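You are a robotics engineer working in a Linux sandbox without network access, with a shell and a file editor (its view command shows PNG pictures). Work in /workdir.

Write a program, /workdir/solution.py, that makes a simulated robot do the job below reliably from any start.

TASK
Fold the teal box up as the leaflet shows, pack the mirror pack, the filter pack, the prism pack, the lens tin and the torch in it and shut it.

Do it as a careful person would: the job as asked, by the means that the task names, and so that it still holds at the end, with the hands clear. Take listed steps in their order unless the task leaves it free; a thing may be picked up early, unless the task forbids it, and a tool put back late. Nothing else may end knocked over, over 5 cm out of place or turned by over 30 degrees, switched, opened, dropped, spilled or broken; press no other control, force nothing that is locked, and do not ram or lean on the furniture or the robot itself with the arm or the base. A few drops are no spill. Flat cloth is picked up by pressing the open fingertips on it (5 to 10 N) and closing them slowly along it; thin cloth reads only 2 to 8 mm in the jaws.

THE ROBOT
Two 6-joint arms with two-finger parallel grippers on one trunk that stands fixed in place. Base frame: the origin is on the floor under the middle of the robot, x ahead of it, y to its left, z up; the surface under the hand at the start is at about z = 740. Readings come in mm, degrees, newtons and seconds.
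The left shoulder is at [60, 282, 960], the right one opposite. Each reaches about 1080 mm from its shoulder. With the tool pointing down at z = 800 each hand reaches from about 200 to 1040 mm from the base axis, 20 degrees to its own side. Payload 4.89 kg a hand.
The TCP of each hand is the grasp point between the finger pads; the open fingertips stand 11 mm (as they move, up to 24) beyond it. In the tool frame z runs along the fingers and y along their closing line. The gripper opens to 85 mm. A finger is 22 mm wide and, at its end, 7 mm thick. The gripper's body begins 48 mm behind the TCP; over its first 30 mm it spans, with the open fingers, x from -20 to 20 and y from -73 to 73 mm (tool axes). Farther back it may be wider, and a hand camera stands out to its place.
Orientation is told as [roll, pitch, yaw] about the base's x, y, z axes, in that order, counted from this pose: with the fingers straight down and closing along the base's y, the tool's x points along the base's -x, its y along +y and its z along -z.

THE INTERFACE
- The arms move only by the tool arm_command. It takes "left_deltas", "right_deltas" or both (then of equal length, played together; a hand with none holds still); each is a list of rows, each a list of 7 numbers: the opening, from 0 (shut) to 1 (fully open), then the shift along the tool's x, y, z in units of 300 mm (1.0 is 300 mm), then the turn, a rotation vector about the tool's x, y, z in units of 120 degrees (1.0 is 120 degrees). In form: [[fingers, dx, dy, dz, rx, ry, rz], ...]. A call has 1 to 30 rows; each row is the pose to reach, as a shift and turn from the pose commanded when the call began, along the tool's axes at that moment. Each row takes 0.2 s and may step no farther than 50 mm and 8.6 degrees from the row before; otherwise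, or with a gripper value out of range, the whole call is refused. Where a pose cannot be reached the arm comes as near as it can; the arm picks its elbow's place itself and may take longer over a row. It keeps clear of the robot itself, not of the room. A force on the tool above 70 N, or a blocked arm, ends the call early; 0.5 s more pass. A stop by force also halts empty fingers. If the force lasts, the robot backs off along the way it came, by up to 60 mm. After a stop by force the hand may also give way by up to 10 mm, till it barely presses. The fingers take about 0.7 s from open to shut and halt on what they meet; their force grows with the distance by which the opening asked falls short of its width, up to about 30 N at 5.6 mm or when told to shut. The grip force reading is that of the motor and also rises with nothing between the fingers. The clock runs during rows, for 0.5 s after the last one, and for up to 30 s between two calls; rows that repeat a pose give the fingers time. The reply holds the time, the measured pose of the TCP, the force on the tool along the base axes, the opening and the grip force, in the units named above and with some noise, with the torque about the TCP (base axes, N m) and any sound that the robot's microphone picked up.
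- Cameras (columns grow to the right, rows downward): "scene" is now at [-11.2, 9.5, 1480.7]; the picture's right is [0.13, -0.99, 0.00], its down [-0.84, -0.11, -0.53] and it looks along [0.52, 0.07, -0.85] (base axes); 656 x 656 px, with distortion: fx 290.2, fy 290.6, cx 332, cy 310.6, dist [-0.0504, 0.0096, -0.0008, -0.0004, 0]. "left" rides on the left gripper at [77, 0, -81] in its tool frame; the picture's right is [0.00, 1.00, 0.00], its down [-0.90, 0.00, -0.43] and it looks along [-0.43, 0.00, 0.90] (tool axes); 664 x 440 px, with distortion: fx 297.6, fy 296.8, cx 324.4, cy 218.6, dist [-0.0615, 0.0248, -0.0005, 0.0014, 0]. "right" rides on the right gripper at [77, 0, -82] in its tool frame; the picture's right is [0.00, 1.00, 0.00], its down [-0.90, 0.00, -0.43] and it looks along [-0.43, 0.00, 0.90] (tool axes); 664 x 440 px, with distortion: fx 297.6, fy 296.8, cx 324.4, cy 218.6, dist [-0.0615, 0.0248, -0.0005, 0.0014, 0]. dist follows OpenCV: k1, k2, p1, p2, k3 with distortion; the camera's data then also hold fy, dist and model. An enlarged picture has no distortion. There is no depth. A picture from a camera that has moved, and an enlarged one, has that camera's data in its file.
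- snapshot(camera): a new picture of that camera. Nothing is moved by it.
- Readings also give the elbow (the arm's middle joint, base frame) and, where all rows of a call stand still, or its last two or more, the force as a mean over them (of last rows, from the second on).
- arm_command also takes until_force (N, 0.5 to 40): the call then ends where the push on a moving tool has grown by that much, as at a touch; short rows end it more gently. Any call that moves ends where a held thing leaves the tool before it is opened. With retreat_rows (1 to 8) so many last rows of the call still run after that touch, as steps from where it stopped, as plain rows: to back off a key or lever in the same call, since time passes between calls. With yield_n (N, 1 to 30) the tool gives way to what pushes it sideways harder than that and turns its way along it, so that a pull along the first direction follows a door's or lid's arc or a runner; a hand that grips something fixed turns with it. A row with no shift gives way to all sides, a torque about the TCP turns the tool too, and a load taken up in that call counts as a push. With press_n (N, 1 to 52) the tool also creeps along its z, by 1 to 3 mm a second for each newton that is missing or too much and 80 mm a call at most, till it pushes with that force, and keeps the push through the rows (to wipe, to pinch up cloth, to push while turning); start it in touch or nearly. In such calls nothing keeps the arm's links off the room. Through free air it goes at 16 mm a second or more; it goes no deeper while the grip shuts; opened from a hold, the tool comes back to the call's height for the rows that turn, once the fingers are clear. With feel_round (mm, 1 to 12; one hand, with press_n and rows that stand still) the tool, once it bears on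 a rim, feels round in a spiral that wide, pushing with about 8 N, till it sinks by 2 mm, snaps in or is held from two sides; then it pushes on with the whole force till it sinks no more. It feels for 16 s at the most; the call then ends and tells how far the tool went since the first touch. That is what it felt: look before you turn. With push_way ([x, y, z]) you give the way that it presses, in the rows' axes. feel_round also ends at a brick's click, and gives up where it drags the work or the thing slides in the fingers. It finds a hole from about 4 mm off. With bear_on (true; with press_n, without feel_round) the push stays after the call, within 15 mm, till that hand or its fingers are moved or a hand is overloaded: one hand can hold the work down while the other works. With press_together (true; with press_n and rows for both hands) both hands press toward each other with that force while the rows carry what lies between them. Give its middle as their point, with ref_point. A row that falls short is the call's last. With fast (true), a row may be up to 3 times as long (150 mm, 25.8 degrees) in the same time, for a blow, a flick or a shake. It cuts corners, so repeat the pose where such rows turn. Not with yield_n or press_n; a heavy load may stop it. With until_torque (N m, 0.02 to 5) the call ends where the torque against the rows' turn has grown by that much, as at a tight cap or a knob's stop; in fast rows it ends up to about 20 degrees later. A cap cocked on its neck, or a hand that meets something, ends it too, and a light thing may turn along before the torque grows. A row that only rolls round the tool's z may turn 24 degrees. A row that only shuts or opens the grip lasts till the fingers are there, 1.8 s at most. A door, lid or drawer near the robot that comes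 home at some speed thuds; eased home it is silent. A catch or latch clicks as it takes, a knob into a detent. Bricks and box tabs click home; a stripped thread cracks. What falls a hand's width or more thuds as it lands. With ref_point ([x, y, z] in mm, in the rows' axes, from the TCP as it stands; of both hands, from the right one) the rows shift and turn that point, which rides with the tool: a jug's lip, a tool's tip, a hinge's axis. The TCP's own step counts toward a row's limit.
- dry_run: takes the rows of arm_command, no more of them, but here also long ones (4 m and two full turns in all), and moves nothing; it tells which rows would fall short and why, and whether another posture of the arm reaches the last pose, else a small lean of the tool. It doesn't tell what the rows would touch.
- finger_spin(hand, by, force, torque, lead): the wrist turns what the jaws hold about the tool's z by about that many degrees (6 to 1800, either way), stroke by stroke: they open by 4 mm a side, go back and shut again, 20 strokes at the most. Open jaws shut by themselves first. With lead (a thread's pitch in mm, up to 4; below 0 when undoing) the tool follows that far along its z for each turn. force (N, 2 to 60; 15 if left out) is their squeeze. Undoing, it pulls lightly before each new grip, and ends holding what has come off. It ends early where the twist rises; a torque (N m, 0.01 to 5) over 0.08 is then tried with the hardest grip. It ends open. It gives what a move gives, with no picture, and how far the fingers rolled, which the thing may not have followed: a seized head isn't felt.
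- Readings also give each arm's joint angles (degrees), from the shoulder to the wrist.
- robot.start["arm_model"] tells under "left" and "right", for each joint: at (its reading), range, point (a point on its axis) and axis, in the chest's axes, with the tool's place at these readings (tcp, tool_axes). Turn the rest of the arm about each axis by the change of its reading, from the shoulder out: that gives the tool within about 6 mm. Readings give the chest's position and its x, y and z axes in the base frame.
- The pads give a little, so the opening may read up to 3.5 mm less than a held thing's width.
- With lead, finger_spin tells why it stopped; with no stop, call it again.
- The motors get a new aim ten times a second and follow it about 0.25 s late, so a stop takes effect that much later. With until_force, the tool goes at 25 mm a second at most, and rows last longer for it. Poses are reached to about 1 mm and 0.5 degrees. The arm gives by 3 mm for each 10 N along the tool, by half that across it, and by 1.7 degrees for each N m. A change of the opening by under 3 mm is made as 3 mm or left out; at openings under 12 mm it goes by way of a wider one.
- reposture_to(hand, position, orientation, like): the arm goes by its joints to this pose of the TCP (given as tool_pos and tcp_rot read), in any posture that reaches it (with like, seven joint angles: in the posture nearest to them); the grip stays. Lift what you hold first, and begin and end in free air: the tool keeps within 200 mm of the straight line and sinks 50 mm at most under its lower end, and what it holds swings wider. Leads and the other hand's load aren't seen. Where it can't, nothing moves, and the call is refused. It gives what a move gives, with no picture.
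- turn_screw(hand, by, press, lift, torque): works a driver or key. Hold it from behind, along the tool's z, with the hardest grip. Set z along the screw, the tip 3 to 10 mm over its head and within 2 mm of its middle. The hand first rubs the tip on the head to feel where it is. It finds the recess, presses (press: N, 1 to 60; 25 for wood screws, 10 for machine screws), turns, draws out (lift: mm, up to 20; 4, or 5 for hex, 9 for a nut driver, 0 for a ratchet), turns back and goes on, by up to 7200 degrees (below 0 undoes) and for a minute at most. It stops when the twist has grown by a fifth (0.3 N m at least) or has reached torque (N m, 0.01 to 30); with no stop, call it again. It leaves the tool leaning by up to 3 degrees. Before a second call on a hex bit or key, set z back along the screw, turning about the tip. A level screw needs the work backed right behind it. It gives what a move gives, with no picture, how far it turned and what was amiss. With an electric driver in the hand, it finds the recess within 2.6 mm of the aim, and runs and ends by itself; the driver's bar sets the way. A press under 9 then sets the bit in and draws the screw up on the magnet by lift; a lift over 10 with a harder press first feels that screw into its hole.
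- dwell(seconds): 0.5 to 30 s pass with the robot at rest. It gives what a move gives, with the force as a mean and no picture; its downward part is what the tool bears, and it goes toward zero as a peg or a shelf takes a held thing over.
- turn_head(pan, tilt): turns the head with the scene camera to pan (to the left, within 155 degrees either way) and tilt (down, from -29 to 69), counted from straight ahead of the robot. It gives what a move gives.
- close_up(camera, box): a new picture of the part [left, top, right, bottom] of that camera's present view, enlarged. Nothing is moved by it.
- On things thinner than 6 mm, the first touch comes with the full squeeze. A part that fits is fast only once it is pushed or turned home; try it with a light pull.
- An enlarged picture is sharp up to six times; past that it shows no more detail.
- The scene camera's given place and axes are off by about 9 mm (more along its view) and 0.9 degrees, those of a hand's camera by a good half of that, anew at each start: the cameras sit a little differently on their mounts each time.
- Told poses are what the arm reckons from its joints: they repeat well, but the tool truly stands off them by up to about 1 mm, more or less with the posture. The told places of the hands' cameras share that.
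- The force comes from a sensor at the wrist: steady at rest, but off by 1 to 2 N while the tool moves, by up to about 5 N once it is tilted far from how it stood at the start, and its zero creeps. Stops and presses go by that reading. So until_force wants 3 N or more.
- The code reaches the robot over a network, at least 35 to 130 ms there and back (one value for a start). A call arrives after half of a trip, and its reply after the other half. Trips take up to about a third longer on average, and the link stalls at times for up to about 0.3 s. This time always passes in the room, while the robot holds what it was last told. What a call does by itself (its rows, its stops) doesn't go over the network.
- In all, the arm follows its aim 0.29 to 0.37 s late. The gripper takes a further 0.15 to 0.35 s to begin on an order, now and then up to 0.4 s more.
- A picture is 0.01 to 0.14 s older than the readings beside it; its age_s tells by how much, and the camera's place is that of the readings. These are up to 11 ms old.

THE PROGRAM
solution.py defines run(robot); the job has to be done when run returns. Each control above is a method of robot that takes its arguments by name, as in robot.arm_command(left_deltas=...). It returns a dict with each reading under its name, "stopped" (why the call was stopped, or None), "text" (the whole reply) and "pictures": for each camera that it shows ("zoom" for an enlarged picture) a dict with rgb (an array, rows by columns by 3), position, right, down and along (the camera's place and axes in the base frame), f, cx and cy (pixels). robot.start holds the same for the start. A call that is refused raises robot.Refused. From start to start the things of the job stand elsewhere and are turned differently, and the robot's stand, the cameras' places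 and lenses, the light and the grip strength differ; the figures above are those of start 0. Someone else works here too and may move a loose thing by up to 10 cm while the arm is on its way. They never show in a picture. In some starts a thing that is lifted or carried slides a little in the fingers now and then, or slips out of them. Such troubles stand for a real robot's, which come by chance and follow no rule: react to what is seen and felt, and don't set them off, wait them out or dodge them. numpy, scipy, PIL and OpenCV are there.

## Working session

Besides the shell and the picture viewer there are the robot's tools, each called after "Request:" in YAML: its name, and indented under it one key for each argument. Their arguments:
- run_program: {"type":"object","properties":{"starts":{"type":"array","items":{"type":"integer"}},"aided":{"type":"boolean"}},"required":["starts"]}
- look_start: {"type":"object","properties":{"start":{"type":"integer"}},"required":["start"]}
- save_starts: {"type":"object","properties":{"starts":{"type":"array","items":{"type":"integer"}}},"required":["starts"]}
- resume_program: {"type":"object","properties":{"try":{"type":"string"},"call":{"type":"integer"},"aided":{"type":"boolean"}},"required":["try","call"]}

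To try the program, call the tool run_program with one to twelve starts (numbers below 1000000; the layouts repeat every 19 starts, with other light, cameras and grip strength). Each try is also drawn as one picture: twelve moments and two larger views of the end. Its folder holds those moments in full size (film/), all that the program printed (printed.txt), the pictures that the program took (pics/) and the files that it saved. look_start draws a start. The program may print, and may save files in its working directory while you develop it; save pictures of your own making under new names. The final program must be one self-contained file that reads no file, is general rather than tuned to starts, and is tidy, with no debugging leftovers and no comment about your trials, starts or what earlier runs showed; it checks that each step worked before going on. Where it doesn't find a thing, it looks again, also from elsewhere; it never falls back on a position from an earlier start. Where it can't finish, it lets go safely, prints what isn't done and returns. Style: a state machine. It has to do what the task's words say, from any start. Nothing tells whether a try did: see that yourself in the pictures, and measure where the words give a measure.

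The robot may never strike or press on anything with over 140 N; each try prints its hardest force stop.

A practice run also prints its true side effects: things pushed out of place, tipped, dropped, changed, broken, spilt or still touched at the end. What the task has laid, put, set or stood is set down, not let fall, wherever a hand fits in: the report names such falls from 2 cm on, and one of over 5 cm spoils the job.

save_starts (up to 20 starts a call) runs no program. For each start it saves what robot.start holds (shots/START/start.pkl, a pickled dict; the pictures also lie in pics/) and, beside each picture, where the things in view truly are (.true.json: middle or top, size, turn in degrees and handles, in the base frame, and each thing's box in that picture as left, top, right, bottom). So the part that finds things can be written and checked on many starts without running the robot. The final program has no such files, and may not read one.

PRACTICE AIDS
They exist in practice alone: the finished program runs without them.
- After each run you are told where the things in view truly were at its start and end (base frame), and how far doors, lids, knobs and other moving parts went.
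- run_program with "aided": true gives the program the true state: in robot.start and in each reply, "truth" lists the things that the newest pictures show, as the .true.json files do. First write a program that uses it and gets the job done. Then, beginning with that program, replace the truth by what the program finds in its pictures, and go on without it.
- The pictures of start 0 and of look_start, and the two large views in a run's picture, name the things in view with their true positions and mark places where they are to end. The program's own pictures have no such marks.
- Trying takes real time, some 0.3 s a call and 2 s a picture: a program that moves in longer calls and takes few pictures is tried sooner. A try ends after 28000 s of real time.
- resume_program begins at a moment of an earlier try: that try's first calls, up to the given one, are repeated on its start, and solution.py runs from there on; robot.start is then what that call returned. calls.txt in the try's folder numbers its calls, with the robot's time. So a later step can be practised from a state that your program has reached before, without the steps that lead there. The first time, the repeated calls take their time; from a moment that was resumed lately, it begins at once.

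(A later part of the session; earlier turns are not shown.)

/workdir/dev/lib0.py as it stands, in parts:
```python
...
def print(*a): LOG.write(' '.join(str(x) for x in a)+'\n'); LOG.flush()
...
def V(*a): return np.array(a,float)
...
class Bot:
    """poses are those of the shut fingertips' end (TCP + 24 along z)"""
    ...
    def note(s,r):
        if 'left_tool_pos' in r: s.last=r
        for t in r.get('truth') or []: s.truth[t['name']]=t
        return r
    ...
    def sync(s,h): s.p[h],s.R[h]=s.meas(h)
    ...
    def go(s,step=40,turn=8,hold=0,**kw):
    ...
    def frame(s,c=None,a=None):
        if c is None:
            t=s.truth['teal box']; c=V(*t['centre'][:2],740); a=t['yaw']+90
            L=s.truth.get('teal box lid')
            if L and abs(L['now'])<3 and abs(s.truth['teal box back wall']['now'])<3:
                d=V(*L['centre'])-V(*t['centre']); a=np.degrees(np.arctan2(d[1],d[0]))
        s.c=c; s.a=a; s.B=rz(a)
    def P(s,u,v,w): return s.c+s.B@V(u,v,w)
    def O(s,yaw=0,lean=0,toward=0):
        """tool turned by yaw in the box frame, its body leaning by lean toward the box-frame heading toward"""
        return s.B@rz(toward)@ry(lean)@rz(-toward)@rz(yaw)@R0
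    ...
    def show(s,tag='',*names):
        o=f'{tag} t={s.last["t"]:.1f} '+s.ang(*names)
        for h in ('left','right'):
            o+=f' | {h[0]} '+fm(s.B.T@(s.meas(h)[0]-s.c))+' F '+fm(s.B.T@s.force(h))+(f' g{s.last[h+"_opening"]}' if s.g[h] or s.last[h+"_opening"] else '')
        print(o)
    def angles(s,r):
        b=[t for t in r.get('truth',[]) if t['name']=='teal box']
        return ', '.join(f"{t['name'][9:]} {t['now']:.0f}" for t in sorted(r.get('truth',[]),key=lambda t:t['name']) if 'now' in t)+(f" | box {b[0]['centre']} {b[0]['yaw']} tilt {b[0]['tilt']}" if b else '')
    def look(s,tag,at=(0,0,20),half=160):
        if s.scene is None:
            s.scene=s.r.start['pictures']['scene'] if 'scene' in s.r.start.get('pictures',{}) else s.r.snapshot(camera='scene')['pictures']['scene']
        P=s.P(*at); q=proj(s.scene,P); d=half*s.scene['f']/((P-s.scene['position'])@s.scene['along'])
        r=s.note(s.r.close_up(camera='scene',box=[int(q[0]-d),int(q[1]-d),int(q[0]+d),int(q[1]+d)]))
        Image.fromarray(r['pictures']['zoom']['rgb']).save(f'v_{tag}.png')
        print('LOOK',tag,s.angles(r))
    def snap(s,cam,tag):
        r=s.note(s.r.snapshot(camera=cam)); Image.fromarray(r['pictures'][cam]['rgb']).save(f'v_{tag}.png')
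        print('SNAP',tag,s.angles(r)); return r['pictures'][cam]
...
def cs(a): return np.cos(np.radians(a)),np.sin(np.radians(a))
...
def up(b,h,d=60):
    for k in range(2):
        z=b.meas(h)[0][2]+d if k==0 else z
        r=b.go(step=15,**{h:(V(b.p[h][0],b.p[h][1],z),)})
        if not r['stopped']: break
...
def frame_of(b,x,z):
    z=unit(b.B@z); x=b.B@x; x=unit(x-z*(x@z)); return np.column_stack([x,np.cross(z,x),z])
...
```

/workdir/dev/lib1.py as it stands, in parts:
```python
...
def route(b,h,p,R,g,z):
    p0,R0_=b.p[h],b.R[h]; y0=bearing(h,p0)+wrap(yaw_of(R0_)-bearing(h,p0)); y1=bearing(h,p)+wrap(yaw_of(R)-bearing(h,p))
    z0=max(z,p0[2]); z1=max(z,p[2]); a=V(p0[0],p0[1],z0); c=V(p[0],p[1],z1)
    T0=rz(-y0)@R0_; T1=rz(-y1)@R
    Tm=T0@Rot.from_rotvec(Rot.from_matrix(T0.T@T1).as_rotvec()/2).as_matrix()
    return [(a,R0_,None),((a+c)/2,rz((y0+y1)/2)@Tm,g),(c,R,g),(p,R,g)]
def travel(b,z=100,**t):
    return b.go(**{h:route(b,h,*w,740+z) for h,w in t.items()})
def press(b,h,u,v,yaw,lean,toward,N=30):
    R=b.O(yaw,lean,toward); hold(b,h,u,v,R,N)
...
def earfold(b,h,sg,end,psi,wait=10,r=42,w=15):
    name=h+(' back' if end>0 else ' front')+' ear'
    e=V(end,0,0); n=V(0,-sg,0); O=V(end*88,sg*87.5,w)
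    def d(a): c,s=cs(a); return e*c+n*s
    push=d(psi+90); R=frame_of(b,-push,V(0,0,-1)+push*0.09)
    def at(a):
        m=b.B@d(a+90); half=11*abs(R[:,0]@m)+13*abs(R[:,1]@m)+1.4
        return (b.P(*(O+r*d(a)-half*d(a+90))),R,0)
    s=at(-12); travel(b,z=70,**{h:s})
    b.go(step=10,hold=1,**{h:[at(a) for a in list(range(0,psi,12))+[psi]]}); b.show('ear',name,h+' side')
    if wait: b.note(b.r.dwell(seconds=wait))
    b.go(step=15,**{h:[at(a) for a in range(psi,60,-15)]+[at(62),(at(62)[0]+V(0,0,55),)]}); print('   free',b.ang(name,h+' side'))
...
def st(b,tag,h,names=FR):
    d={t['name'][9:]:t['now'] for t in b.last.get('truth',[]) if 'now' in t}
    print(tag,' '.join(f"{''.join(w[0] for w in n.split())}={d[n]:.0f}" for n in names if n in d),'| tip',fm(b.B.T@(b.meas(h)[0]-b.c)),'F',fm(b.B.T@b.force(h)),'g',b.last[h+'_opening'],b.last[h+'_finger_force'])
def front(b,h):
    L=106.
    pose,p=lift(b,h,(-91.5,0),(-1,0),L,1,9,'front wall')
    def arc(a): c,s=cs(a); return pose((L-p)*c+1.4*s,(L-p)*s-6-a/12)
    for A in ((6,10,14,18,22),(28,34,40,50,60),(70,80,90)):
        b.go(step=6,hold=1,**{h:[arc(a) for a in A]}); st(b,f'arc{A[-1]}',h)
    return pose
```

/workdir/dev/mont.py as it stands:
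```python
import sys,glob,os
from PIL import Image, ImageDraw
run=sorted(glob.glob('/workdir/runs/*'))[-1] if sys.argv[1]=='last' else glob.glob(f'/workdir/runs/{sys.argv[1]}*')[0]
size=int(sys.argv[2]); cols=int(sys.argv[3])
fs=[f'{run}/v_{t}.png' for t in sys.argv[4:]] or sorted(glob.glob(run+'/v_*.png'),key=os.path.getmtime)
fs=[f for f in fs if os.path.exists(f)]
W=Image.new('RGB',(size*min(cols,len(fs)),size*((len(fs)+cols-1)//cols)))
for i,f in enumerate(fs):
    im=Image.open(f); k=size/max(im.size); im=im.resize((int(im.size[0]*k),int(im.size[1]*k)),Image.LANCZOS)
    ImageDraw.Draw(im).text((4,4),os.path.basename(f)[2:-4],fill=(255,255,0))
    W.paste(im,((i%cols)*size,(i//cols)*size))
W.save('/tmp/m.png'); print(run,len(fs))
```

Request:
run_program:
  starts: [0]
  aided: true

```text
start 0: the program ran to its end; ended at 262 s after 85 calls; force stops 0; side effects: kit box is still touched; picture: runs/016_start0/film.png
truly, at the start (base frame, mm): teal box middle [476.0, 216.0, 741.0], turned -80.0 degrees; mirror pack middle [486.0, -93.0, 753.0], turned -90.0 degrees; teal box inside top [478.0, 216.0, 743.0], turned -80.0 degrees; filter pack middle [486.0, -183.0, 752.0], turned -90.0 degrees; prism pack middle [401.0, -93.0, 755.0], turned -90.0 degrees; lens tin middle [401.0, -183.0, 753.0], turned -90.0 degrees; torch middle [316.0, -137.0, 753.0], turned -90.0 degrees; blue cloth middle [611.0, -359.0, 766.0], its own corners [[733.0, -355.0, 745.0], [625.0, -395.0, 745.0], [490.0, -385.0, 764.0], [623.0, -365.0, 792.0]], 20% lying open; cream goods tray middle [401.0, -138.0, 746.0], turned -90.0 degrees; grey tray middle [635.0, -385.0, 752.0], turned 180.0 degrees; teal box lid middle [699.0, 254.0, 741.0], turned to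 0.0 degrees (shut 90.0, open 0.0); teal box left lid wing middle [686.0, 353.0, 741.0], turned to 0.0 degrees (shut 90.0, open 0.0); teal box back wall middle [590.0, 235.0, 741.0], turned to -0.0 degrees (shut 90.0, open 0.0); teal box left back ear middle [571.0, 344.0, 741.0], turned to 0.0 degrees (shut 90.0, open 0.0); teal box right lid wing middle [719.0, 155.0, 741.0], turned to 0.0 degrees (shut 90.0, open 0.0); teal box lid flap middle [804.0, 271.0, 741.0], turned to 0.0 degrees (shut 90.0, open 0.0)
truly, at the end (base frame, mm): teal box middle [497.0, 264.0, 741.0], turned -99.0 degrees; mirror pack middle [486.0, -93.0, 753.0], turned -90.0 degrees; teal box inside top [499.0, 264.0, 743.0], turned -99.0 degrees; prism pack middle [401.0, -93.0, 755.0], turned -90.0 degrees; torch middle [316.0, -137.0, 753.0], turned -90.0 degrees; teal box left side middle [511.0, 354.0, 765.0], turned to 80.5 degrees (shut 90.0, open 0.0); teal box left front ear middle [426.0, 339.0, 770.0], turned to 101.4 degrees (shut 90.0, open 0.0); teal box left back ear middle [625.0, 335.0, 765.0], turned to 1.9 degrees (shut 90.0, open 0.0); teal box back wall middle [612.0, 247.0, 741.0], turned to 0.1 degrees (shut 90.0, open 0.0); teal box right front ear middle [396.0, 219.0, 769.0], turned to 80.0 degrees (shut 90.0, open 0.0); teal box right back ear middle [576.0, 189.0, 768.0], turned to 87.3 degrees (shut 90.0, open 0.0); teal box right side middle [484.0, 176.0, 765.0], turned to 83.5 degrees (shut 90.0, open 0.0); teal box front wall middle [383.0, 282.0, 742.0], turned to 0.0 degrees (shut 90.0, open 0.0); teal box wall top middle [356.0, 286.0, 742.0], turned to 1.0 degrees (shut 90.0, open 0.0); teal box inner wall middle [329.0, 291.0, 742.0], turned to 0.0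 degrees (shut 90.0, open 0.0); teal box lid middle [721.0, 230.0, 742.0], turned to -0.1 degrees (shut 90.0, open 0.0)
truly, parts that move: teal box lid turns from 90 (shut) to 0 (open) degrees: 0 at the start, -0.1 to 0 on the way, -0.1 at the end; teal box left lid wing turns from 90 (shut) to 0 (open) degrees: 0 at the start, 0 to 0.3 on the way, 0.3 at the end; teal box back wall turns from 90 (shut) to 0 (open) degrees: -0 at the start, -0 to 1.7 on the way, 0.1 at the end; teal box left back ear turns from 90 (shut) to 0 (open) degrees: 0 at the start, -27.9 to 2 on the way, 1.9 at the end; teal box right lid wing turns from 90 (shut) to 0 (open) degrees: 0 at the start, 0 to 0.1 on the way, 0.1 at the end; teal box lid flap turns from 90 (shut) to 0 (open) degrees: 0 at the start, 0 to 0 on the way, 0 at the end; teal box left side turns from 90 (shut) to 0 (open) degrees: 0 at the start, 0 to 146.7 on the way, 80.5 at the end; teal box right side turns from 90 (shut) to 0 (open) degrees: 0 at the start, 0 to 144.8 on the way, 83.5 at the end
```

```bash
cd /workdir; grep -v -E '^(push|A up|B in|both|back wall)' $(ls -d runs/* | tail -1)/log.txt | cut -c1-230; python3 dev/mont.py last 450 4; tail -22 $(ls -d runs/* | tail -1)/calls.txt | tr '\n' ';'
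```

```text
hold t=10.0  | l -0.3,159.6,100.5 F 0.3,0.1,0.4 g85.2 | r 0.1,-30.2,5.9 F -2.0,-0.6,28.4
over t=28.8 left side=144.4 | l -0.4,64.9,11.9 F -3.3,10.1,11.6 g85.5 | r 0.5,-31.6,5.9 F -1.2,-4.4,28.3
   free back wall 0, front wall 0, left back ear -13, left front ear -13, left side 87, right back ear 0, right front ear 0, right side 0, wall top -0 | box [476.0, 215.0, 741.0] -80.0 tilt 0
pinch t=54.5 left side=90.1 | l 40.7,87.1,17.5 F 0.1,0.3,0.1 g2.9 | r -1.6,-198.1,150.2 F -0.2,0.1,-0.5 g85.2
carried t=57.2 left side=89.9 | l 106.6,146.2,17.6 F -0.4,-0.1,-0.4 g2.9 | r -1.6,-198.1,150.2 F 0.0,0.1,-0.5 g85.2
[515. 290. 740.] -0.25240268228915086 back wall 0, front wall 0, left back ear -13, left front ear -13, left lid wing -0, left side 87, lid -0, right side 0, wall top -0 | box [515.0, 290.0, 741.0] -90.0 tilt 0
hold t=69.4  | l -0.2,29.9,5.9 F -3.0,-1.6,27.9 | r -0.6,-160.7,99.9 F -0.1,-0.4,-0.3 g85.2
over t=88.3 right side=142.8 | l 0.6,31.4,6.0 F -1.3,3.0,26.4 | r -0.3,-66.2,12.4 F -2.6,-11.9,7.5 g85.5
   free back wall 0, front wall 0, left back ear -13, left front ear -13, left side 87, right back ear -11, right front ear -11, right side 86, wall top -0 | box [516.0, 292.0, 741.0] -90.0 tilt 0
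ear t=113.2 right front ear=135.5 right side=86.8 | l -0.5,29.5,6.0 F -1.1,2.9,27.2 | r -66.0,-50.4,15.5 F -0.9,0.3,-0.3
   free right front ear=80.3 right side=85.5
ear t=134.8 right back ear=147.0 right side=84.5 | l -0.4,29.4,6.0 F -0.6,2.4,26.8 | r 60.5,-53.5,15.3 F 0.1,0.2,0.0
   free right back ear=87.5 right side=83.5
hold t=161.9  | l -0.5,159.6,100.4 F 0.0,-0.4,0.0 | r -0.2,-29.9,6.1 F 0.0,-1.2,13.9
ear t=174.2 left back ear=-0.6 left side=123.0 | l 62.2,54.0,15.5 F 2.2,2.0,3.4 | r -1.2,-30.2,5.9 F -3.0,-3.4,14.4
   free left back ear=2.0 left side=87.2
ear t=195.8 left front ear=170.1 left side=80.5 | l -65.9,49.7,15.4 F -1.2,-0.9,0.3 | r 1.7,-31.6,6.0 F 2.9,-4.1,14.0
   free left front ear=101.5 left side=80.5
hold t=221.3  | l 30.3,29.9,5.7 F -1.5,-1.9,28.4 | r -192.3,50.3,100.5 F 0.8,0.0,-0.8 g84.8
calls 60
LOOK ears back wall 0, front wall 0, inner wall 0, left back ear 2, left front ear 101, left side 80, right back ear 87, right side 84, wall top 1 | box [497.0, 264.0, 741.0] -99.0 tilt 0
arc22 fw=0 wt=1 iw=0 lfe=101 rfe=80 ls=80 | tip -198.5,-0.2,17.4 F -0.1,-0.5,-0.7 g 84.8 0.1
arc60 fw=0 wt=1 iw=0 lfe=101 rfe=80 ls=80 | tip -155.6,-1.1,64.7 F 0.2,-0.0,-0.6 g 84.8 0.0
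arc90 fw=0 wt=1 iw=0 lfe=101 rfe=80 ls=80 | tip -104.7,-0.8,75.7 F -0.5,-0.0,-0.6 g 84.8 0.0
LOOK up back wall 0, front wall 0, inner wall 0, left back ear 2, left front ear 101, left side 80, right back ear 87, right front ear 80, wall top 1 | box [497.0, 264.0, 741.0] -99.0 tilt 0
top20 fw=0 wt=1 iw=0 lfe=101 rfe=80 ls=80 | tip -89.6,-0.7,78.3 F -0.3,-0.3,0.0 g 84.8 0.0
top45 fw=0 wt=1 lfe=101 rfe=80 ls=80 rs=84 | tip -72.5,-0.6,68.5 F -0.6,-0.0,0.1 g 84.8 0.1
top70 fw=0 wt=1 lfe=101 rfe=80 ls=80 rs=84 | tip -62.5,-0.5,53.3 F 0.3,-0.1,-0.6 g 84.8 0.0
top90 fw=0 wt=1 lfe=101 rfe=80 ls=80 rs=84 | tip -58.9,-0.8,37.8 F 0.1,-0.2,-0.3 g 84.8 0.0
LOOK over back wall 0, front wall 0, left back ear 2, left front ear 101, left side 80, right back ear 87, right front ear 80, right side 84, wall top 1 | box [497.0, 264.0, 741.0] -99.0 tilt 0
free fw=0 wt=1 lfe=101 rfe=80 ls=80 rs=84 | tip -59.1,-0.7,107.7 F 0.1,-0.4,-0.6 g 84.8 0.1
LOOK end back wall 0, front wall 0, left back ear 2, left front ear 101, left side 80, right back ear 87, right front ear 80, right side 84, wall top 1 | box [497.0, 264.0, 741.0] -99.0 tilt 0
/workdir/runs/016_start0 4
64 218.8 s arm_command;65 220.2 s arm_command;66 221.3 s arm_command;67 221.4 s close_up;68 223.0 s arm_command;69 224.7 s arm_command;70 226.7 s arm_command;71 228.4 s arm_command;72 230.9 s arm_command;73 233.2 s arm_command;74 235.9 s arm_command;75 239.3 s arm_command;76 242.0 s arm_command;77 242.1 s close_up;78 243.9 s arm_command;79 245.6 s arm_command;80 247.4 s arm_command;81 248.9 s arm_command;82 259.5 s dwell;83 259.6 s close_up;84 261.6 s arm_command;85 261.7 s close_up;
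```

View /tmp/m.png

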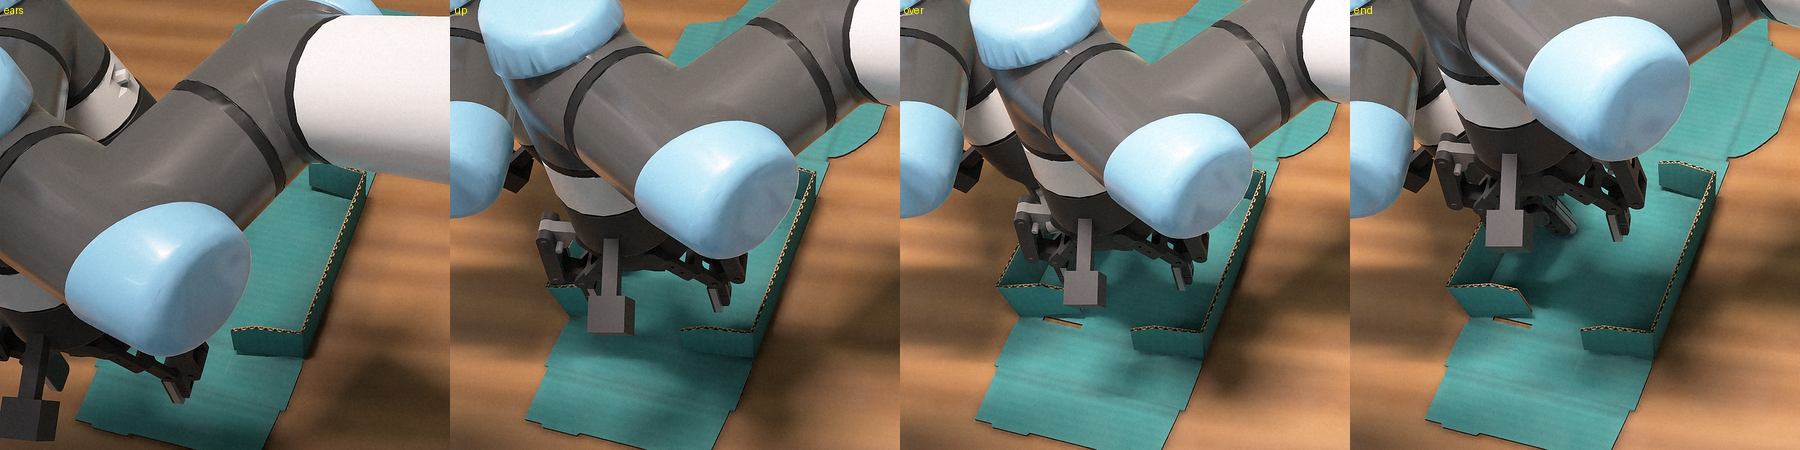

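```bash
cd /workdir; sed -n 40,56p runs/016*/calls.txt | tr '\n' ';'; ls runs/016*/film; grep -E '^(push|A up|B in|both)' runs/016*/log.txt | tail -4
```

```text
40 123.8 s dwell;41 126.7 s arm_command;42 130.1 s arm_command;43 134.8 s arm_command;44 145.4 s dwell;45 148.3 s arm_command;46 153.0 s arm_command;47 156.2 s arm_command;48 157.9 s arm_command;49 159.6 s arm_command;50 160.7 s arm_command;51 161.9 s arm_command;52 166.6 s arm_command;53 169.5 s arm_command;54 174.2 s arm_command;55 184.8 s dwell;56 187.8 s arm_command;00_0s.png
01_17s.png
02_29s.png
03_52s.png
04_71s.png
05_88s.png
06_107s.png
07_135s.png
08_167s.png
09_206s.png
10_231s.png
11_262s.png
push t=226.7 front wall=0.0 | l 30.3,29.9,5.7 F -1.5,-1.5,28.6 | r -209.5,-0.7,-13.0 F -0.5,0.3,1.2 g85.2
A up t=228.4 front wall=0.0 | l 30.3,30.0,5.7 F -1.3,-1.9,28.5 | r -209.1,-1.7,-10.1 F 0.1,-0.1,-0.6 g84.8
B in t=230.9 front wall=0.0 | l 30.4,30.0,5.7 F -1.4,-1.5,28.7 | r -209.3,-0.7,-10.3 F 0.6,-0.3,-0.3 g84.8
both t=233.2 front wall=0.0 | l 30.4,30.0,5.7 F -1.4,-1.8,28.7 | r -205.5,-0.8,-12.3 F 0.4,0.2,-0.4 g84.8
```

```bash
cd /workdir; python3 - <<'E'
s=open('dev/lib0.py').read()
old=s[s.index("            L=s.truth.get('teal box lid')"):s.index("        s.c=c; s.a=a")]
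new='''            F={x['name'][9:]:x for x in s.last.get('truth',[])}; est=[]
            for n,m,off in (('back wall','front wall',0),('left side','right side',-90)):
                if n in F and m in F: d=V(*F[n]['pivot'])-V(*F[m]['pivot']); est.append(np.degrees(np.arctan2(d[1],d[0]))+off)
            if est: a+=np.clip((np.mean([(e-a+180)%360-180 for e in est])),-0.5,0.5)
'''
open('dev/lib0.py','w').write(s.replace(old,new))
E
cat > dev/e9.py <<'E'
def run(robot):
    b=Bot(robot); b.frame(); print(b.angles(robot.start)); b.show('start')
    L=route(b,'left',b.P(0,160,100),b.O(-90),0,840); R=route(b,'right',b.P(0,-30,100),b.O(90,20,-90),0,840)
    for l,r in zip(L,R):
        b.go(left=l,right=r); b.show('w'); print(b.angles(b.last))
E
cat dev/lib0.py dev/lib1.py dev/e9.py > solution.py
```

```text
(no output)
```

Request:
resume_program:
  try: "016_start0"
  call: 45
  aided: true

```text
start 0: the program ran to its end; ended at 158 s after 4 calls; force stops 0; side effects: none; picture: runs/017_start0/film.png
truly, at the start (base frame, mm): teal box middle [476.0, 216.0, 741.0], turned -80.0 degrees; mirror pack middle [486.0, -93.0, 753.0], turned -90.0 degrees; teal box inside top [478.0, 216.0, 743.0], turned -80.0 degrees; filter pack middle [486.0, -183.0, 752.0], turned -90.0 degrees; prism pack middle [401.0, -93.0, 755.0], turned -90.0 degrees; lens tin middle [401.0, -183.0, 753.0], turned -90.0 degrees; torch middle [316.0, -137.0, 753.0], turned -90.0 degrees; blue cloth middle [611.0, -359.0, 766.0], its own corners [[733.0, -355.0, 745.0], [625.0, -395.0, 745.0], [490.0, -385.0, 764.0], [623.0, -365.0, 792.0]], 20% lying open; cream goods tray middle [401.0, -138.0, 746.0], turned -90.0 degrees; grey tray middle [635.0, -385.0,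 752.0], turned 180.0 degrees; teal box lid middle [699.0, 254.0, 741.0], turned to 0.0 degrees (shut 90.0, open 0.0); teal box left lid wing middle [686.0, 353.0, 741.0], turned to 0.0 degrees (shut 90.0, open 0.0); teal box back wall middle [590.0, 235.0, 741.0], turned to -0.0 degrees (shut 90.0, open 0.0); teal box left back ear middle [571.0, 344.0, 741.0], turned to 0.0 degrees (shut 90.0, open 0.0); teal box right lid wing middle [719.0, 155.0, 741.0], turned to 0.0 degrees (shut 90.0, open 0.0); teal box lid flap middle [804.0, 271.0, 741.0], turned to 0.0 degrees (shut 90.0, open 0.0)
truly, at the end (base frame, mm): teal box middle [516.0, 291.0, 741.0], turned -90.0 degrees; mirror pack middle [486.0, -93.0, 753.0], turned -90.0 degrees; teal box inside top [518.0, 291.0, 743.0], turned -90.0 degrees; prism pack middle [401.0, -93.0, 755.0], turned -90.0 degrees; lens tin middle [401.0, -183.0, 753.0], turned -90.0 degrees; torch middle [316.0, -137.0, 753.0], turned -90.0 degrees; teal box right side middle [516.0, 202.0, 766.0], turned to 83.5 degrees (shut 90.0, open 0.0); teal box left side middle [516.0, 379.0, 766.0], turned to 87.1 degrees (shut 90.0, open 0.0); teal box right back ear middle [606.0, 229.0, 768.0], turned to 87.5 degrees (shut 90.0, open 0.0); teal box right front ear middle [423.0, 231.0, 769.0], turned to 80.2 degrees (shut 90.0, open 0.0); teal box left front ear middle [399.0, 385.0, 765.0], turned to -13.1 degrees (shut 90.0, open 0.0); teal box left back ear middle [631.0, 385.0, 765.0], turned to -13.0 degrees (shut 90.0, open 0.0); teal box back wall middle [632.0, 291.0, 742.0], turned to 0.0 degrees (shut 90.0, open 0.0); teal box front wall middle [400.0, 291.0, 742.0], turned to 0.0 degrees (shut 90.0, open 0.0); teal box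 wall top middle [373.0, 291.0, 742.0], turned to -0.0 degrees (shut 90.0, open 0.0); teal box inner wall middle [346.0, 291.0, 742.0], turned to -0.0 degrees (shut 90.0, open 0.0)
truly, parts that move: teal box lid turns from 90 (shut) to 0 (open) degrees: 0 at the start, 0 to 0 on the way, -0 at the end; teal box left lid wing turns from 90 (shut) to 0 (open) degrees: 0 at the start, 0 to 0 on the way, -0 at the end; teal box back wall turns from 90 (shut) to 0 (open) degrees: -0 at the start, -0 to 0.1 on the way, 0 at the end; teal box left back ear turns from 90 (shut) to 0 (open) degrees: 0 at the start, -27.9 to 0 on the way, -13 at the end; teal box right lid wing turns from 90 (shut) to 0 (open) degrees: 0 at the start, 0 to 0.1 on the way, 0.1 at the end; teal box lid flap turns from 90 (shut) to 0 (open) degrees: 0 at the start, 0 to 0 on the way, 0 at the end; teal box left side turns from 90 (shut) to 0 (open) degrees: 0 at the start, 0 to 146.7 on the way, 87.1 at the end; teal box right side turns from 90 (shut) to 0 (open) degrees: 0 at the start, 0 to 144.8 on the way, 83.5 at the end
```

```bash
cd /workdir; cut -c1-230 $(ls -d runs/* | tail -1)/log.txt
```

```text
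back wall 0, front wall 0, left back ear -13, left front ear -13, left side 87, right back ear 88, right front ear 80, right lid wing 0, right side 84 | box [516.0, 291.0, 741.0] -90.0 tilt 0
start t=148.3  | l 0.1,30.3,5.9 F -0.5,1.9,26.4 | r 120.0,-58.9,70.2 F 0.3,-0.5,-1.0
  SHORT left 10.6 
w t=149.7  | l -1.3,29.2,89.5 F 0.9,0.6,-1.4 | r 120.7,-58.6,99.5 F -0.1,-0.4,-0.9
back wall 0, front wall 0, left back ear -13, left front ear -13, left side 87, right back ear 88, right front ear 80, right lid wing 0, right side 84 | box [516.0, 291.0, 741.0] -90.0 tilt 0
  SHORT left 10.7 
w t=153.2  | l -1.1,94.0,89.5 F 0.2,-0.1,-0.6 | r 60.9,-44.1,100.3 F 0.4,-0.1,-0.4
back wall 0, front wall 0, left back ear -13, left front ear -13, left side 87, right back ear 88, right front ear 80, right side 84, wall top -0 | box [516.0, 291.0, 741.0] -90.0 tilt 0
  SHORT left 10.8 
w t=156.7  | l -1.6,158.4,89.4 F -0.2,-0.4,-0.2 | r 0.6,-29.7,99.2 F 0.4,-0.3,0.2
back wall 0, front wall 0, left back ear -13, left front ear -13, left side 87, right back ear 88, right front ear 80, right side 84, wall top -0 | box [516.0, 291.0, 741.0] -90.0 tilt 0
  SHORT left 10.8 
w t=157.6  | l -1.7,158.5,89.4 F 0.0,-0.2,-0.2 | r 0.9,-29.7,99.3 F 0.5,-0.5,0.2
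back wall 0, front wall 0, left back ear -13, left front ear -13, left side 87, right back ear 88, right front ear 80, right side 84, wall top -0 | box [516.0, 291.0, 741.0] -90.0 tilt 0
```

```bash
cd /workdir; python3 - <<'E'
from PIL import Image
ims=[Image.open(f'runs/016_start0/film/{n}.png') for n in ('07_135s','08_167s','09_206s')]
print(ims[0].size)
W=Image.new('RGB',(1500,500))
for i,im in enumerate(ims): W.paste(im.crop((150,150,400,400)).resize((500,500),Image.LANCZOS),(500*i,0))
W.save('/tmp/m.png')
E
```

```text
(640, 400)
```

View /tmp/m.png

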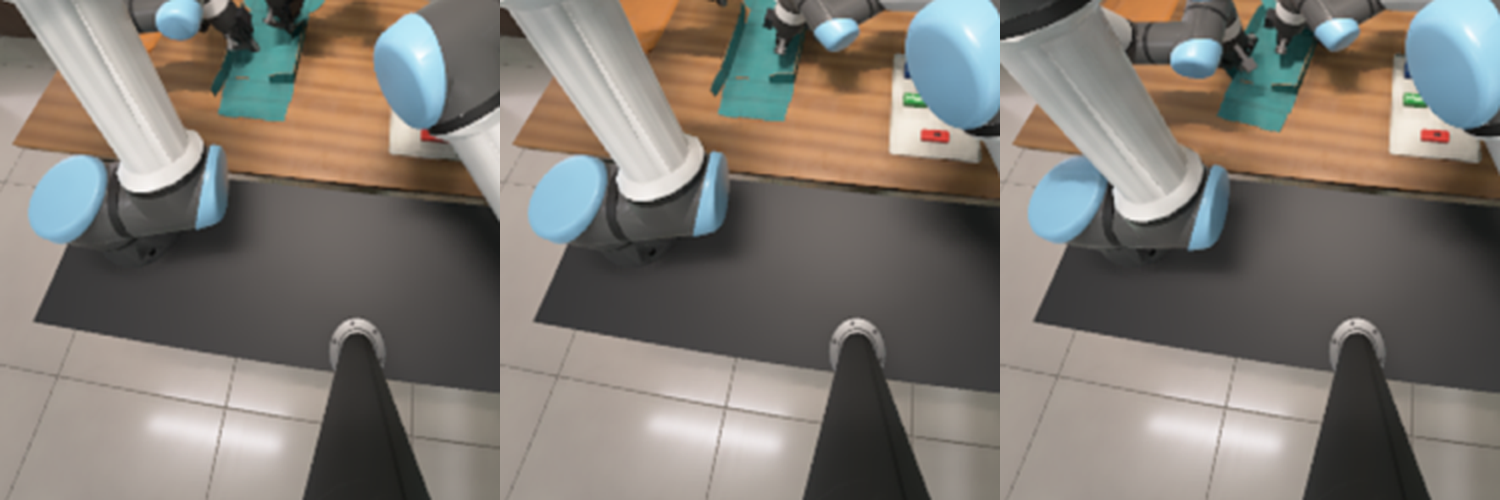

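```bash
cd /workdir; cat > dev/e9.py <<'E'
def run(robot):
    b=Bot(robot); b.frame(); print(b.angles(robot.start)); b.show('start')
    h='left'; sg=1; end=1; psi=145; r=42; w=15
    e=V(end,0,0); n=V(0,-sg,0); O=V(end*88,sg*87.5,w)
    def d(a): c,s=cs(a); return e*c+n*s
    push=d(psi+90); R=frame_of(b,-push,V(0,0,-1)+push*0.09)
    def at(a):
        m=b.B@d(a+90); half=11*abs(R[:,0]@m)+13*abs(R[:,1]@m)+1.4
        return (b.P(*(O+r*d(a)-half*d(a+90))),R,0)
    s=at(-12); travel(b,z=70,left=(s[0]+V(0,0,45),R,0)); b.show('above'); b.look('a',(100,80,20),100)
    for z in (30,15,0):
        b.go(left=(s[0]+V(0,0,z),)); b.show(f'z{z}'); print(b.angles(b.last))
    b.look('b',(100,80,20),100)
    for a in (0,24,48,72):
        b.go(step=10,left=at(a)); b.show(f'a{a}'); print(b.angles(b.last))
    b.look('c',(100,80,20),100)
E
cat dev/lib0.py dev/lib1.py dev/e9.py > solution.py
```

```text
(no output)
```

Request:
resume_program:
  try: "016_start0"
  call: 51
  aided: true

```text
start 0: the program ran to its end; ended at 178 s after 13 calls; force stops 0; side effects: kit box is still touched; kit box left back ear is still touched; picture: runs/018_start0/film.png
truly, at the start (base frame, mm): teal box middle [476.0, 216.0, 741.0], turned -80.0 degrees; mirror pack middle [486.0, -93.0, 753.0], turned -90.0 degrees; teal box inside top [478.0, 216.0, 743.0], turned -80.0 degrees; filter pack middle [486.0, -183.0, 752.0], turned -90.0 degrees; prism pack middle [401.0, -93.0, 755.0], turned -90.0 degrees; lens tin middle [401.0, -183.0, 753.0], turned -90.0 degrees; torch middle [316.0, -137.0, 753.0], turned -90.0 degrees; blue cloth middle [611.0, -359.0, 766.0], its own corners [[733.0, -355.0, 745.0], [625.0, -395.0, 745.0], [490.0, -385.0, 764.0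], [623.0, -365.0, 792.0]], 20% lying open; cream goods tray middle [401.0, -138.0, 746.0], turned -90.0 degrees; grey tray middle [635.0, -385.0, 752.0], turned 180.0 degrees; teal box lid middle [699.0, 254.0, 741.0], turned to 0.0 degrees (shut 90.0, open 0.0); teal box left lid wing middle [686.0, 353.0, 741.0], turned to 0.0 degrees (shut 90.0, open 0.0); teal box back wall middle [590.0, 235.0, 741.0], turned to -0.0 degrees (shut 90.0, open 0.0); teal box left back ear middle [571.0, 344.0, 741.0], turned to 0.0 degrees (shut 90.0, open 0.0); teal box right lid wing middle [719.0, 155.0, 741.0], turned to 0.0 degrees (shut 90.0, open 0.0); teal box lid flap middle [804.0, 271.0, 741.0], turned to 0.0 degrees (shut 90.0, open 0.0)
truly, at the end (base frame, mm): teal box middle [516.0, 291.0, 741.0], turned -90.0 degrees; mirror pack middle [486.0, -93.0, 753.0], turned -90.0 degrees; teal box inside top [518.0, 291.0, 743.0], turned -90.0 degrees; prism pack middle [401.0, -93.0, 755.0], turned -90.0 degrees; torch middle [316.0, -137.0, 753.0], turned -90.0 degrees; teal box left back ear middle [614.0, 352.0, 764.0], turned to 68.5 degrees (shut 90.0, open 0.0); teal box right side middle [516.0, 202.0, 765.0], turned to 83.5 degrees (shut 90.0, open 0.0); teal box back wall middle [632.0, 291.0, 741.0], turned to 0.0 degrees (shut 90.0, open 0.0); teal box right back ear middle [606.0, 229.0, 768.0], turned to 87.5 degrees (shut 90.0, open 0.0); teal box right front ear middle [423.0, 231.0, 769.0], turned to 80.2 degrees (shut 90.0, open 0.0); teal box left side middle [516.0, 377.0, 766.0], turned to 92.2 degrees (shut 90.0, open 0.0); teal box front wall middle [400.0, 291.0, 742.0], turned to 0.0 degrees (shut 90.0, open 0.0); teal box lid middle [742.0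, 291.0, 742.0], turned to -0.0 degrees (shut 90.0, open 0.0); teal box left lid wing middle [746.0, 392.0, 742.0], turned to 0.0 degrees (shut 90.0, open 0.0); teal box wall top middle [373.0, 291.0, 742.0], turned to -0.0 degrees (shut 90.0, open 0.0); teal box left front ear middle [399.0, 384.0, 766.0], turned to -13.1 degrees (shut 90.0, open 0.0)
truly, parts that move: teal box lid turns from 90 (shut) to 0 (open) degrees: 0 at the start, -0.1 to 0 on the way, -0 at the end; teal box left lid wing turns from 90 (shut) to 0 (open) degrees: 0 at the start, 0 to 0 on the way, 0 at the end; teal box back wall turns from 90 (shut) to 0 (open) degrees: -0 at the start, -0 to 0.1 on the way, 0 at the end; teal box left back ear turns from 90 (shut) to 0 (open) degrees: 0 at the start, -13 to 68.5 on the way, 68.5 at the end; teal box right lid wing turns from 90 (shut) to 0 (open) degrees: 0 at the start, 0 to 0.1 on the way, 0.1 at the end; teal box lid flap turns from 90 (shut) to 0 (open) degrees: 0 at the start, 0 to 0 on the way, 0 at the end; teal box left side turns from 90 (shut) to 0 (open) degrees: 87.1 at the start, 86.9 to 93.9 on the way, 92.2 at the end; teal box right back ear turns from 90 (shut) to 0 (open) degrees: 87.5 at the start, 87.5 to 87.5 on the way, 87.5 at the end
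```

```bash
cd /workdir; cut -c1-230 $(ls -d runs/* | tail -1)/log.txt; python3 dev/mont.py last 450 4
```

```text
back wall 0, front wall 0, inner wall -0, left back ear -13, left front ear -13, left lid wing 0, left side 87, lid -0, right back ear 88, right front ear 80, right lid wing 0, right side 84, wall top -0 | box [516.0, 291.0, 741.0
start t=161.9  | l 1.7,160.6,100.3 F 0.0,-0.4,0.0 | r -0.6,-28.8,6.0 F 0.0,-1.2,13.9
above t=169.3  | l 125.7,112.9,60.1 F -0.1,0.2,1.0 | r -0.5,-28.7,6.1 F -0.4,-1.0,14.1
LOOK a back wall 0, front wall 0, inner wall -0, left back ear -13, left lid wing 0, left side 87, lid -0, right back ear 88, right front ear 80, right side 84, wall top -0 | box [516.0, 291.0, 741.0] -90.0 tilt 0
z30 t=170.9  | l 126.3,112.9,45.0 F -0.4,0.1,0.9 | r -0.5,-28.7,6.1 F -0.1,-0.8,13.9
back wall 0, front wall 0, inner wall -0, left back ear -13, left lid wing 0, left side 87, lid -0, right back ear 88, right front ear 80, right side 84, wall top -0 | box [516.0, 291.0, 741.0] -90.0 tilt 0
z15 t=171.8  | l 126.2,112.8,30.4 F -0.4,-0.1,0.9 | r -0.5,-28.7,6.1 F -0.2,-1.2,14.0
back wall 0, front wall 0, inner wall -0, left back ear -11, left lid wing 0, left side 87, lid -0, right back ear 88, right front ear 80, right side 84, wall top -0 | box [516.0, 291.0, 741.0] -90.0 tilt 0
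z0 t=172.7  | l 126.0,112.5,15.5 F -0.4,0.8,1.2 | r -0.5,-28.7,6.1 F -0.2,-1.3,14.1
back wall 0, front wall 0, inner wall -0, left back ear -10, left lid wing 0, left side 87, lid -0, right back ear 88, right front ear 80, right side 84, wall top -0 | box [516.0, 291.0, 741.0] -90.0 tilt 0
LOOK b back wall 0, front wall 0, inner wall -0, left back ear -10, left lid wing 0, left side 87, lid -0, right back ear 88, right front ear 80, right side 84, wall top -0 | box [516.0, 291.0, 741.0] -90.0 tilt 0
a0 t=174.0  | l 131.0,105.7,15.4 F -0.7,1.1,-0.1 | r -0.5,-28.7,6.0 F 0.1,-1.3,13.2
back wall 0, front wall 0, left back ear 1, left front ear -13, left lid wing 0, left side 88, lid -0, right back ear 88, right front ear 80, right side 84, wall top -0 | box [516.0, 291.0, 741.0] -90.0 tilt 0
a24 t=175.2  | l 134.4,87.4,14.9 F -0.4,1.8,0.1 | r -0.5,-28.7,6.0 F 0.0,-0.8,13.4
back wall 0, front wall 0, left back ear 19, left front ear -13, left lid wing 0, left side 94, lid -0, right back ear 88, right front ear 80, right side 84, wall top -0 | box [516.0, 291.0, 741.0] -90.0 tilt 0
a48 t=176.5  | l 128.3,67.5,15.6 F 0.1,1.1,0.2 | r -0.5,-28.7,6.1 F 0.0,-1.1,13.3
back wall 0, front wall 0, left back ear 45, left front ear -13, left lid wing 0, left side 93, lid -0, right back ear 88, right front ear 80, right side 84, wall top -0 | box [516.0, 291.0, 741.0] -90.0 tilt 0
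a72 t=177.6  | l 117.8,53.9,15.3 F 0.4,1.6,0.4 | r -0.5,-28.7,6.1 F 0.1,-1.3,13.3
back wall 0, front wall 0, left back ear 68, left front ear -13, left lid wing 0, left side 92, lid -0, right back ear 88, right front ear 80, right side 84, wall top -0 | box [516.0, 291.0, 741.0] -90.0 tilt 0
LOOK c back wall 0, front wall 0, left back ear 68, left front ear -13, left lid wing 0, left side 92, lid -0, right back ear 88, right front ear 80, right side 84, wall top -0 | box [516.0, 291.0, 741.0] -90.0 tilt 0
/workdir/runs/018_start0 3
```

View /tmp/m.png

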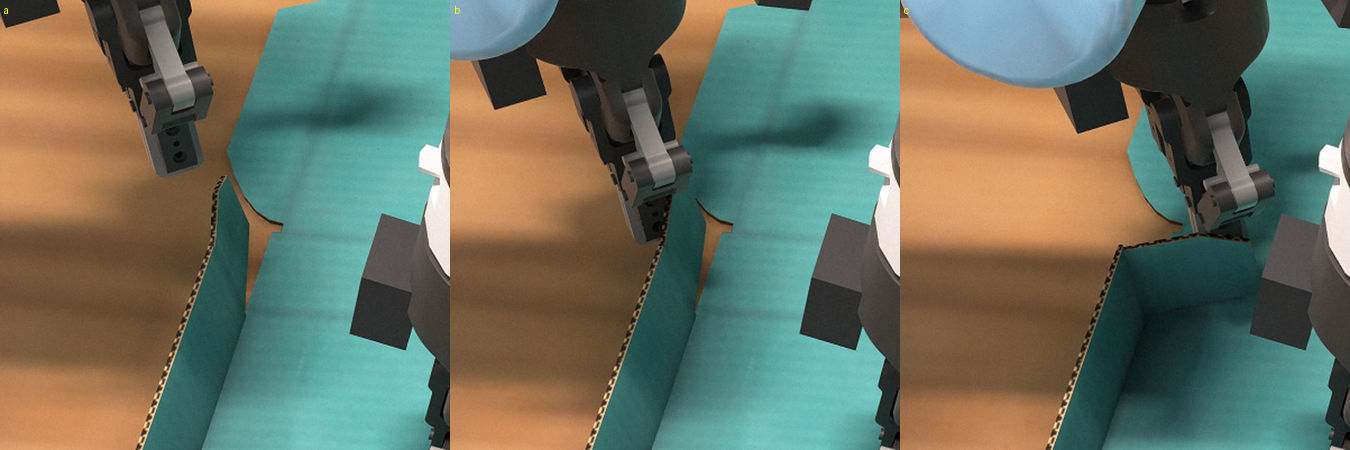

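```bash
cd /workdir; sed -i 's/s=at(-12); travel(b,z=70,\*\*{h:s})/s=at(-40); travel(b,z=70,**{h:s})/; s/list(range(0,psi,12))+\[psi\]/list(range(-24,psi,12))+[psi]/' dev/lib1.py
cat >> dev/lib1.py <<'E'
def begin(robot,lift=()):
    b=Bot(robot)
    for h in lift:
        b.go(step=15,**{h:(b.p[h]+V(0,0,30),)}); b.sync(h)
    b.frame(); print(b.c,b.a,b.angles(b.last)); return b
E
cat > dev/e9.py <<'E'
def run(robot):
    b=begin(robot,['right'])
    press(b,'right',0,-30,90,20,-90,25)
    earfold(b,'left',1,1,145); earfold(b,'left',1,-1,137)
    travel(b,left=(b.P(30,30,100),b.O(-90,20,90),0),right=(b.P(-215,0,100),b.O(0),1))
    b.frame(); press(b,'left',30,30,-90,20,90); print('calls',b.n)
    pose=front(b,'right'); b.look('up',half=200)
    for g in (20,45,70,90):
        c,s=cs(g); b.go(step=6,hold=1,right=pose(-44*s+1.4*c,49.2+44*c+1.4*s)); st(b,f'top{g}','right')
    b.note(robot.dwell(seconds=10)); b.snap('right','over')
    up(b,'right',70); st(b,'free','right')
    b.snap('right','end')
E
cat dev/lib0.py dev/lib1.py dev/e9.py > solution.py
```

```text
(no output)
```

Request:
resume_program:
  try: "016_start0"
  call: 51
  aided: true

```text
start 0: the program ran to its end; ended at 271 s after 41 calls; force stops 0; side effects: kit box is still touched; picture: runs/019_start0/film.png
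truly, at the start (base frame, mm): teal box middle [476.0, 216.0, 741.0], turned -80.0 degrees; mirror pack middle [486.0, -93.0, 753.0], turned -90.0 degrees; teal box inside top [478.0, 216.0, 743.0], turned -80.0 degrees; filter pack middle [486.0, -183.0, 752.0], turned -90.0 degrees; prism pack middle [401.0, -93.0, 755.0], turned -90.0 degrees; lens tin middle [401.0, -183.0, 753.0], turned -90.0 degrees; torch middle [316.0, -137.0, 753.0], turned -90.0 degrees; blue cloth middle [611.0, -359.0, 766.0], its own corners [[733.0, -355.0, 745.0], [625.0, -395.0, 745.0], [490.0, -385.0, 764.0], [623.0, -365.0, 792.0]], 20% lying open; cream goods tray middle [401.0, -138.0, 746.0], turned -90.0 degrees; grey tray middle [635.0, -385.0, 752.0], turned 180.0 degrees; teal box lid middle [699.0, 254.0, 741.0], turned to 0.0 degrees (shut 90.0, open 0.0); teal box left lid wing middle [686.0, 353.0, 741.0], turned to 0.0 degrees (shut 90.0, open 0.0); teal box back wall middle [590.0, 235.0, 741.0], turned to -0.0 degrees (shut 90.0, open 0.0); teal box left back ear middle [571.0, 344.0, 741.0], turned to 0.0 degrees (shut 90.0, open 0.0); teal box right lid wing middle [719.0, 155.0, 741.0], turned to 0.0 degrees (shut 90.0, open 0.0); teal box lid flap middle [804.0, 271.0, 741.0], turned to 0.0 degrees (shut 90.0, open 0.0)
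truly, at the end (base frame, mm): teal box middle [517.0, 291.0, 741.0], turned -90.0 degrees; teal box inside top [518.0, 291.0, 743.0], turned -90.0 degrees; teal box left side middle [516.0, 380.0, 765.0], turned to 83.7 degrees (shut 90.0, open 0.0); teal box left back ear middle [607.0, 353.0, 768.0], turned to 85.4 degrees (shut 90.0, open 0.0); teal box inner wall middle [398.0, 290.0, 810.0], turned to 15.7 degrees (shut 90.0, open 0.0); teal box back wall middle [632.0, 291.0, 741.0], turned to 0.2 degrees (shut 90.0, open 0.0); teal box wall top middle [395.0, 290.0, 783.0], turned to 30.9 degrees (shut 90.0, open 0.0); teal box right back ear middle [606.0, 228.0, 768.0], turned to 87.4 degrees (shut 90.0, open 0.0); teal box front wall middle [410.0, 290.0, 761.0], turned to 52.1 degrees (shut 90.0, open 0.0); teal box right front ear middle [425.0, 230.0, 769.0], turned to 82.5 degrees (shut 90.0, open 0.0); teal box left front ear middle [425.0, 351.0, 769.0], turned to 82.5 degrees (shut 90.0, open 0.0); teal box right side middle [517.0, 201.0, 766.0], turned to 83.7 degrees (shut 90.0, open 0.0); teal box lid middle [743.0, 291.0, 742.0], turned to -0.1 degrees (shut 90.0, open 0.0); teal box left lid wing middle [746.0, 392.0, 742.0], turned to 0.0 degrees (shut 90.0, open 0.0); teal box right lid wing middle [746.0, 190.0, 742.0], turned to 0.1 degrees (shut 90.0, open 0.0); teal box lid flap middle [849.0, 291.0, 742.0], turned to -0.0 degrees (shut 90.0, open 0.0)
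truly, parts that move: teal box lid turns from 90 (shut) to 0 (open) degrees: 0 at the start, -0.1 to 0 on the way, -0.1 at the end; teal box left lid wing turns from 90 (shut) to 0 (open) degrees: 0 at the start, 0 to 0 on the way, 0 at the end; teal box back wall turns from 90 (shut) to 0 (open) degrees: -0 at the start, -0 to 0.2 on the way, 0.2 at the end; teal box left back ear turns from 90 (shut) to 0 (open) degrees: 0 at the start, -13 to 143.6 on the way, 85.4 at the end; teal box right lid wing turns from 90 (shut) to 0 (open) degrees: 0 at the start, 0 to 0.1 on the way, 0.1 at the end; teal box lid flap turns from 90 (shut) to 0 (open) degrees: 0 at the start, 0 to 0 on the way, -0 at the end; teal box right side turns from 90 (shut) to 0 (open) degrees: 83.5 at the start, 81.3 to 83.7 on the way, 83.7 at the end; teal box right back ear turns from 90 (shut) to 0 (open) degrees: 87.5 at the start, 87.4 to 87.5 on the way, 87.4 at the end
```

```bash
cd /workdir; cut -c1-200 $(ls -d runs/* | tail -1)/log.txt; python3 dev/mont.py last 550 3; tail -24 $(ls -d runs/* | tail -1)/calls.txt | tr '\n' ';'
```

```text
  SHORT right 7.4 
[516. 291. 740.] 0.0 back wall 0, front wall 0, inner wall -0, left back ear -13, left front ear -13, left side 87, lid -0, right back ear 88, right front ear 80, right side 84, wall top -0 | box [516
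hold t=168.7  | l 1.6,160.6,100.4 F -0.4,-0.1,0.1 | r 0.8,-29.7,6.1 F -1.9,-1.2,22.8
ear t=182.4 left back ear=143.6 left side=86.6 | l 61.7,53.2,15.1 F 0.3,-0.1,0.7 | r 0.9,-29.7,6.1 F -1.8,-0.9,22.9
   free left back ear=85.5 left side=85.7
ear t=205.1 left front ear=137.7 left side=87.2 | l -64.8,50.1,14.4 F -0.6,-0.8,0.6 | r 1.0,-29.6,6.1 F -1.2,-1.1,22.5
   free left front ear=81.1 left side=85.6
hold t=230.6  | l 31.3,30.4,6.1 F -1.5,0.6,28.7 | r -215.0,-0.2,100.9 F 0.7,0.4,-0.5 g84.8
calls 20
push t=235.5 front wall=-0.0 | l 31.4,30.4,6.1 F -1.4,1.0,28.0 | r -209.8,-0.2,-12.4 F -3.2,-0.5,0.4 g85.2
A up t=237.2 front wall=2.6 | l 31.4,30.4,6.1 F -1.2,0.7,28.3 | r -209.6,-1.4,-9.5 F -2.4,0.2,-0.7 g84.8
B in t=239.8 front wall=2.7 | l 31.5,30.4,6.1 F -1.1,0.4,28.1 | r -209.8,-0.7,-9.0 F -3.1,1.7,-0.7 g85.2
both t=242.1 front wall=2.1 | l 31.6,30.4,6.1 F -0.7,0.8,28.3 | r -206.0,-0.4,-12.2 F -5.1,-1.5,-0.7 g84.8
arc22 fw=12 wt=8 iw=8 lfe=81 rfe=80 ls=86 rs=84 | tip -199.5,-0.4,17.4 F -3.6,-0.5,-1.1 g 84.8 0.1
arc60 fw=47 wt=12 iw=11 lfe=82 rfe=81 ls=85 rs=83 | tip -155.9,-0.2,65.7 F -2.5,0.4,0.7 g 85.2 0.4
arc90 fw=84 wt=8 iw=6 lfe=88 rfe=88 ls=83 rs=82 | tip -103.9,-0.3,77.0 F -1.8,0.3,0.5 g 85.2 0.6
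LOOK up back wall 0, front wall 84, inner wall 6, left back ear 85, left front ear 88, left lid wing 0, left side 83, lid -0, lid flap -0, right back ear 87, right front ear 88, right lid wing 0, righ
top20 fw=91 wt=10 iw=8 lfe=91 rfe=91 ls=83 rs=82 | tip -89.2,-0.3,78.2 F -2.4,0.4,-0.6 g 84.8 0.0
top45 fw=92 wt=28 iw=13 lfe=103 rfe=100 ls=83 rs=81 | tip -72.8,-0.5,70.0 F -3.5,-0.8,1.7 g 85.2 0.1
top70 fw=92 wt=52 iw=13 lfe=103 rfe=101 ls=83 rs=81 | tip -61.4,-0.1,55.7 F -1.7,-1.2,3.3 g 85.2 0.6
top90 fw=92 wt=55 iw=32 lfe=101 rfe=101 ls=83 rs=83 | tip -58.0,-0.2,41.5 F -2.2,-1.6,5.6 g 85.2 1.1
SNAP over back wall 0, front wall 91, inner wall 32, left back ear 85, left front ear 101, left lid wing 0, left side 84, lid -0, lid flap -0, right back ear 87, right front ear 101, right lid wing 0,
  TEXT right hand out of reach, approached as far as the arm can: row 5 (row 5: the arm would meet the other arm; short by 5.0 mm and 0.0 degrees)
free fw=52 wt=31 iw=16 lfe=82 rfe=82 ls=84 rs=84 | tip -58.8,-0.4,107.2 F 0.5,-0.2,-0.7 g 84.8 0.0
SNAP end back wall 0, front wall 52, inner wall 16, left back ear 85, left front ear 82, left lid wing 0, left side 84, lid -0, right back ear 87, right front ear 82, right lid wing 0, right side 84, 
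/workdir/runs/019_start0 3
69 224.5 s arm_command;70 226.2 s arm_command;71 228.1 s arm_command;72 229.4 s arm_command;73 230.6 s arm_command;74 231.9 s arm_command;75 233.6 s arm_command;76 235.5 s arm_command;77 237.2 s arm_command;78 239.8 s arm_command;79 242.1 s arm_command;80 244.8 s arm_command;81 248.1 s arm_command;82 250.8 s arm_command;83 251.0 s snapshot;84 251.1 s close_up;85 252.9 s arm_command;86 254.6 s arm_command;87 256.3 s arm_command;88 257.9 s arm_command;89 268.5 s dwell;90 268.6 s snapshot;91 270.5 s arm_command;92 270.6 s snapshot;
```

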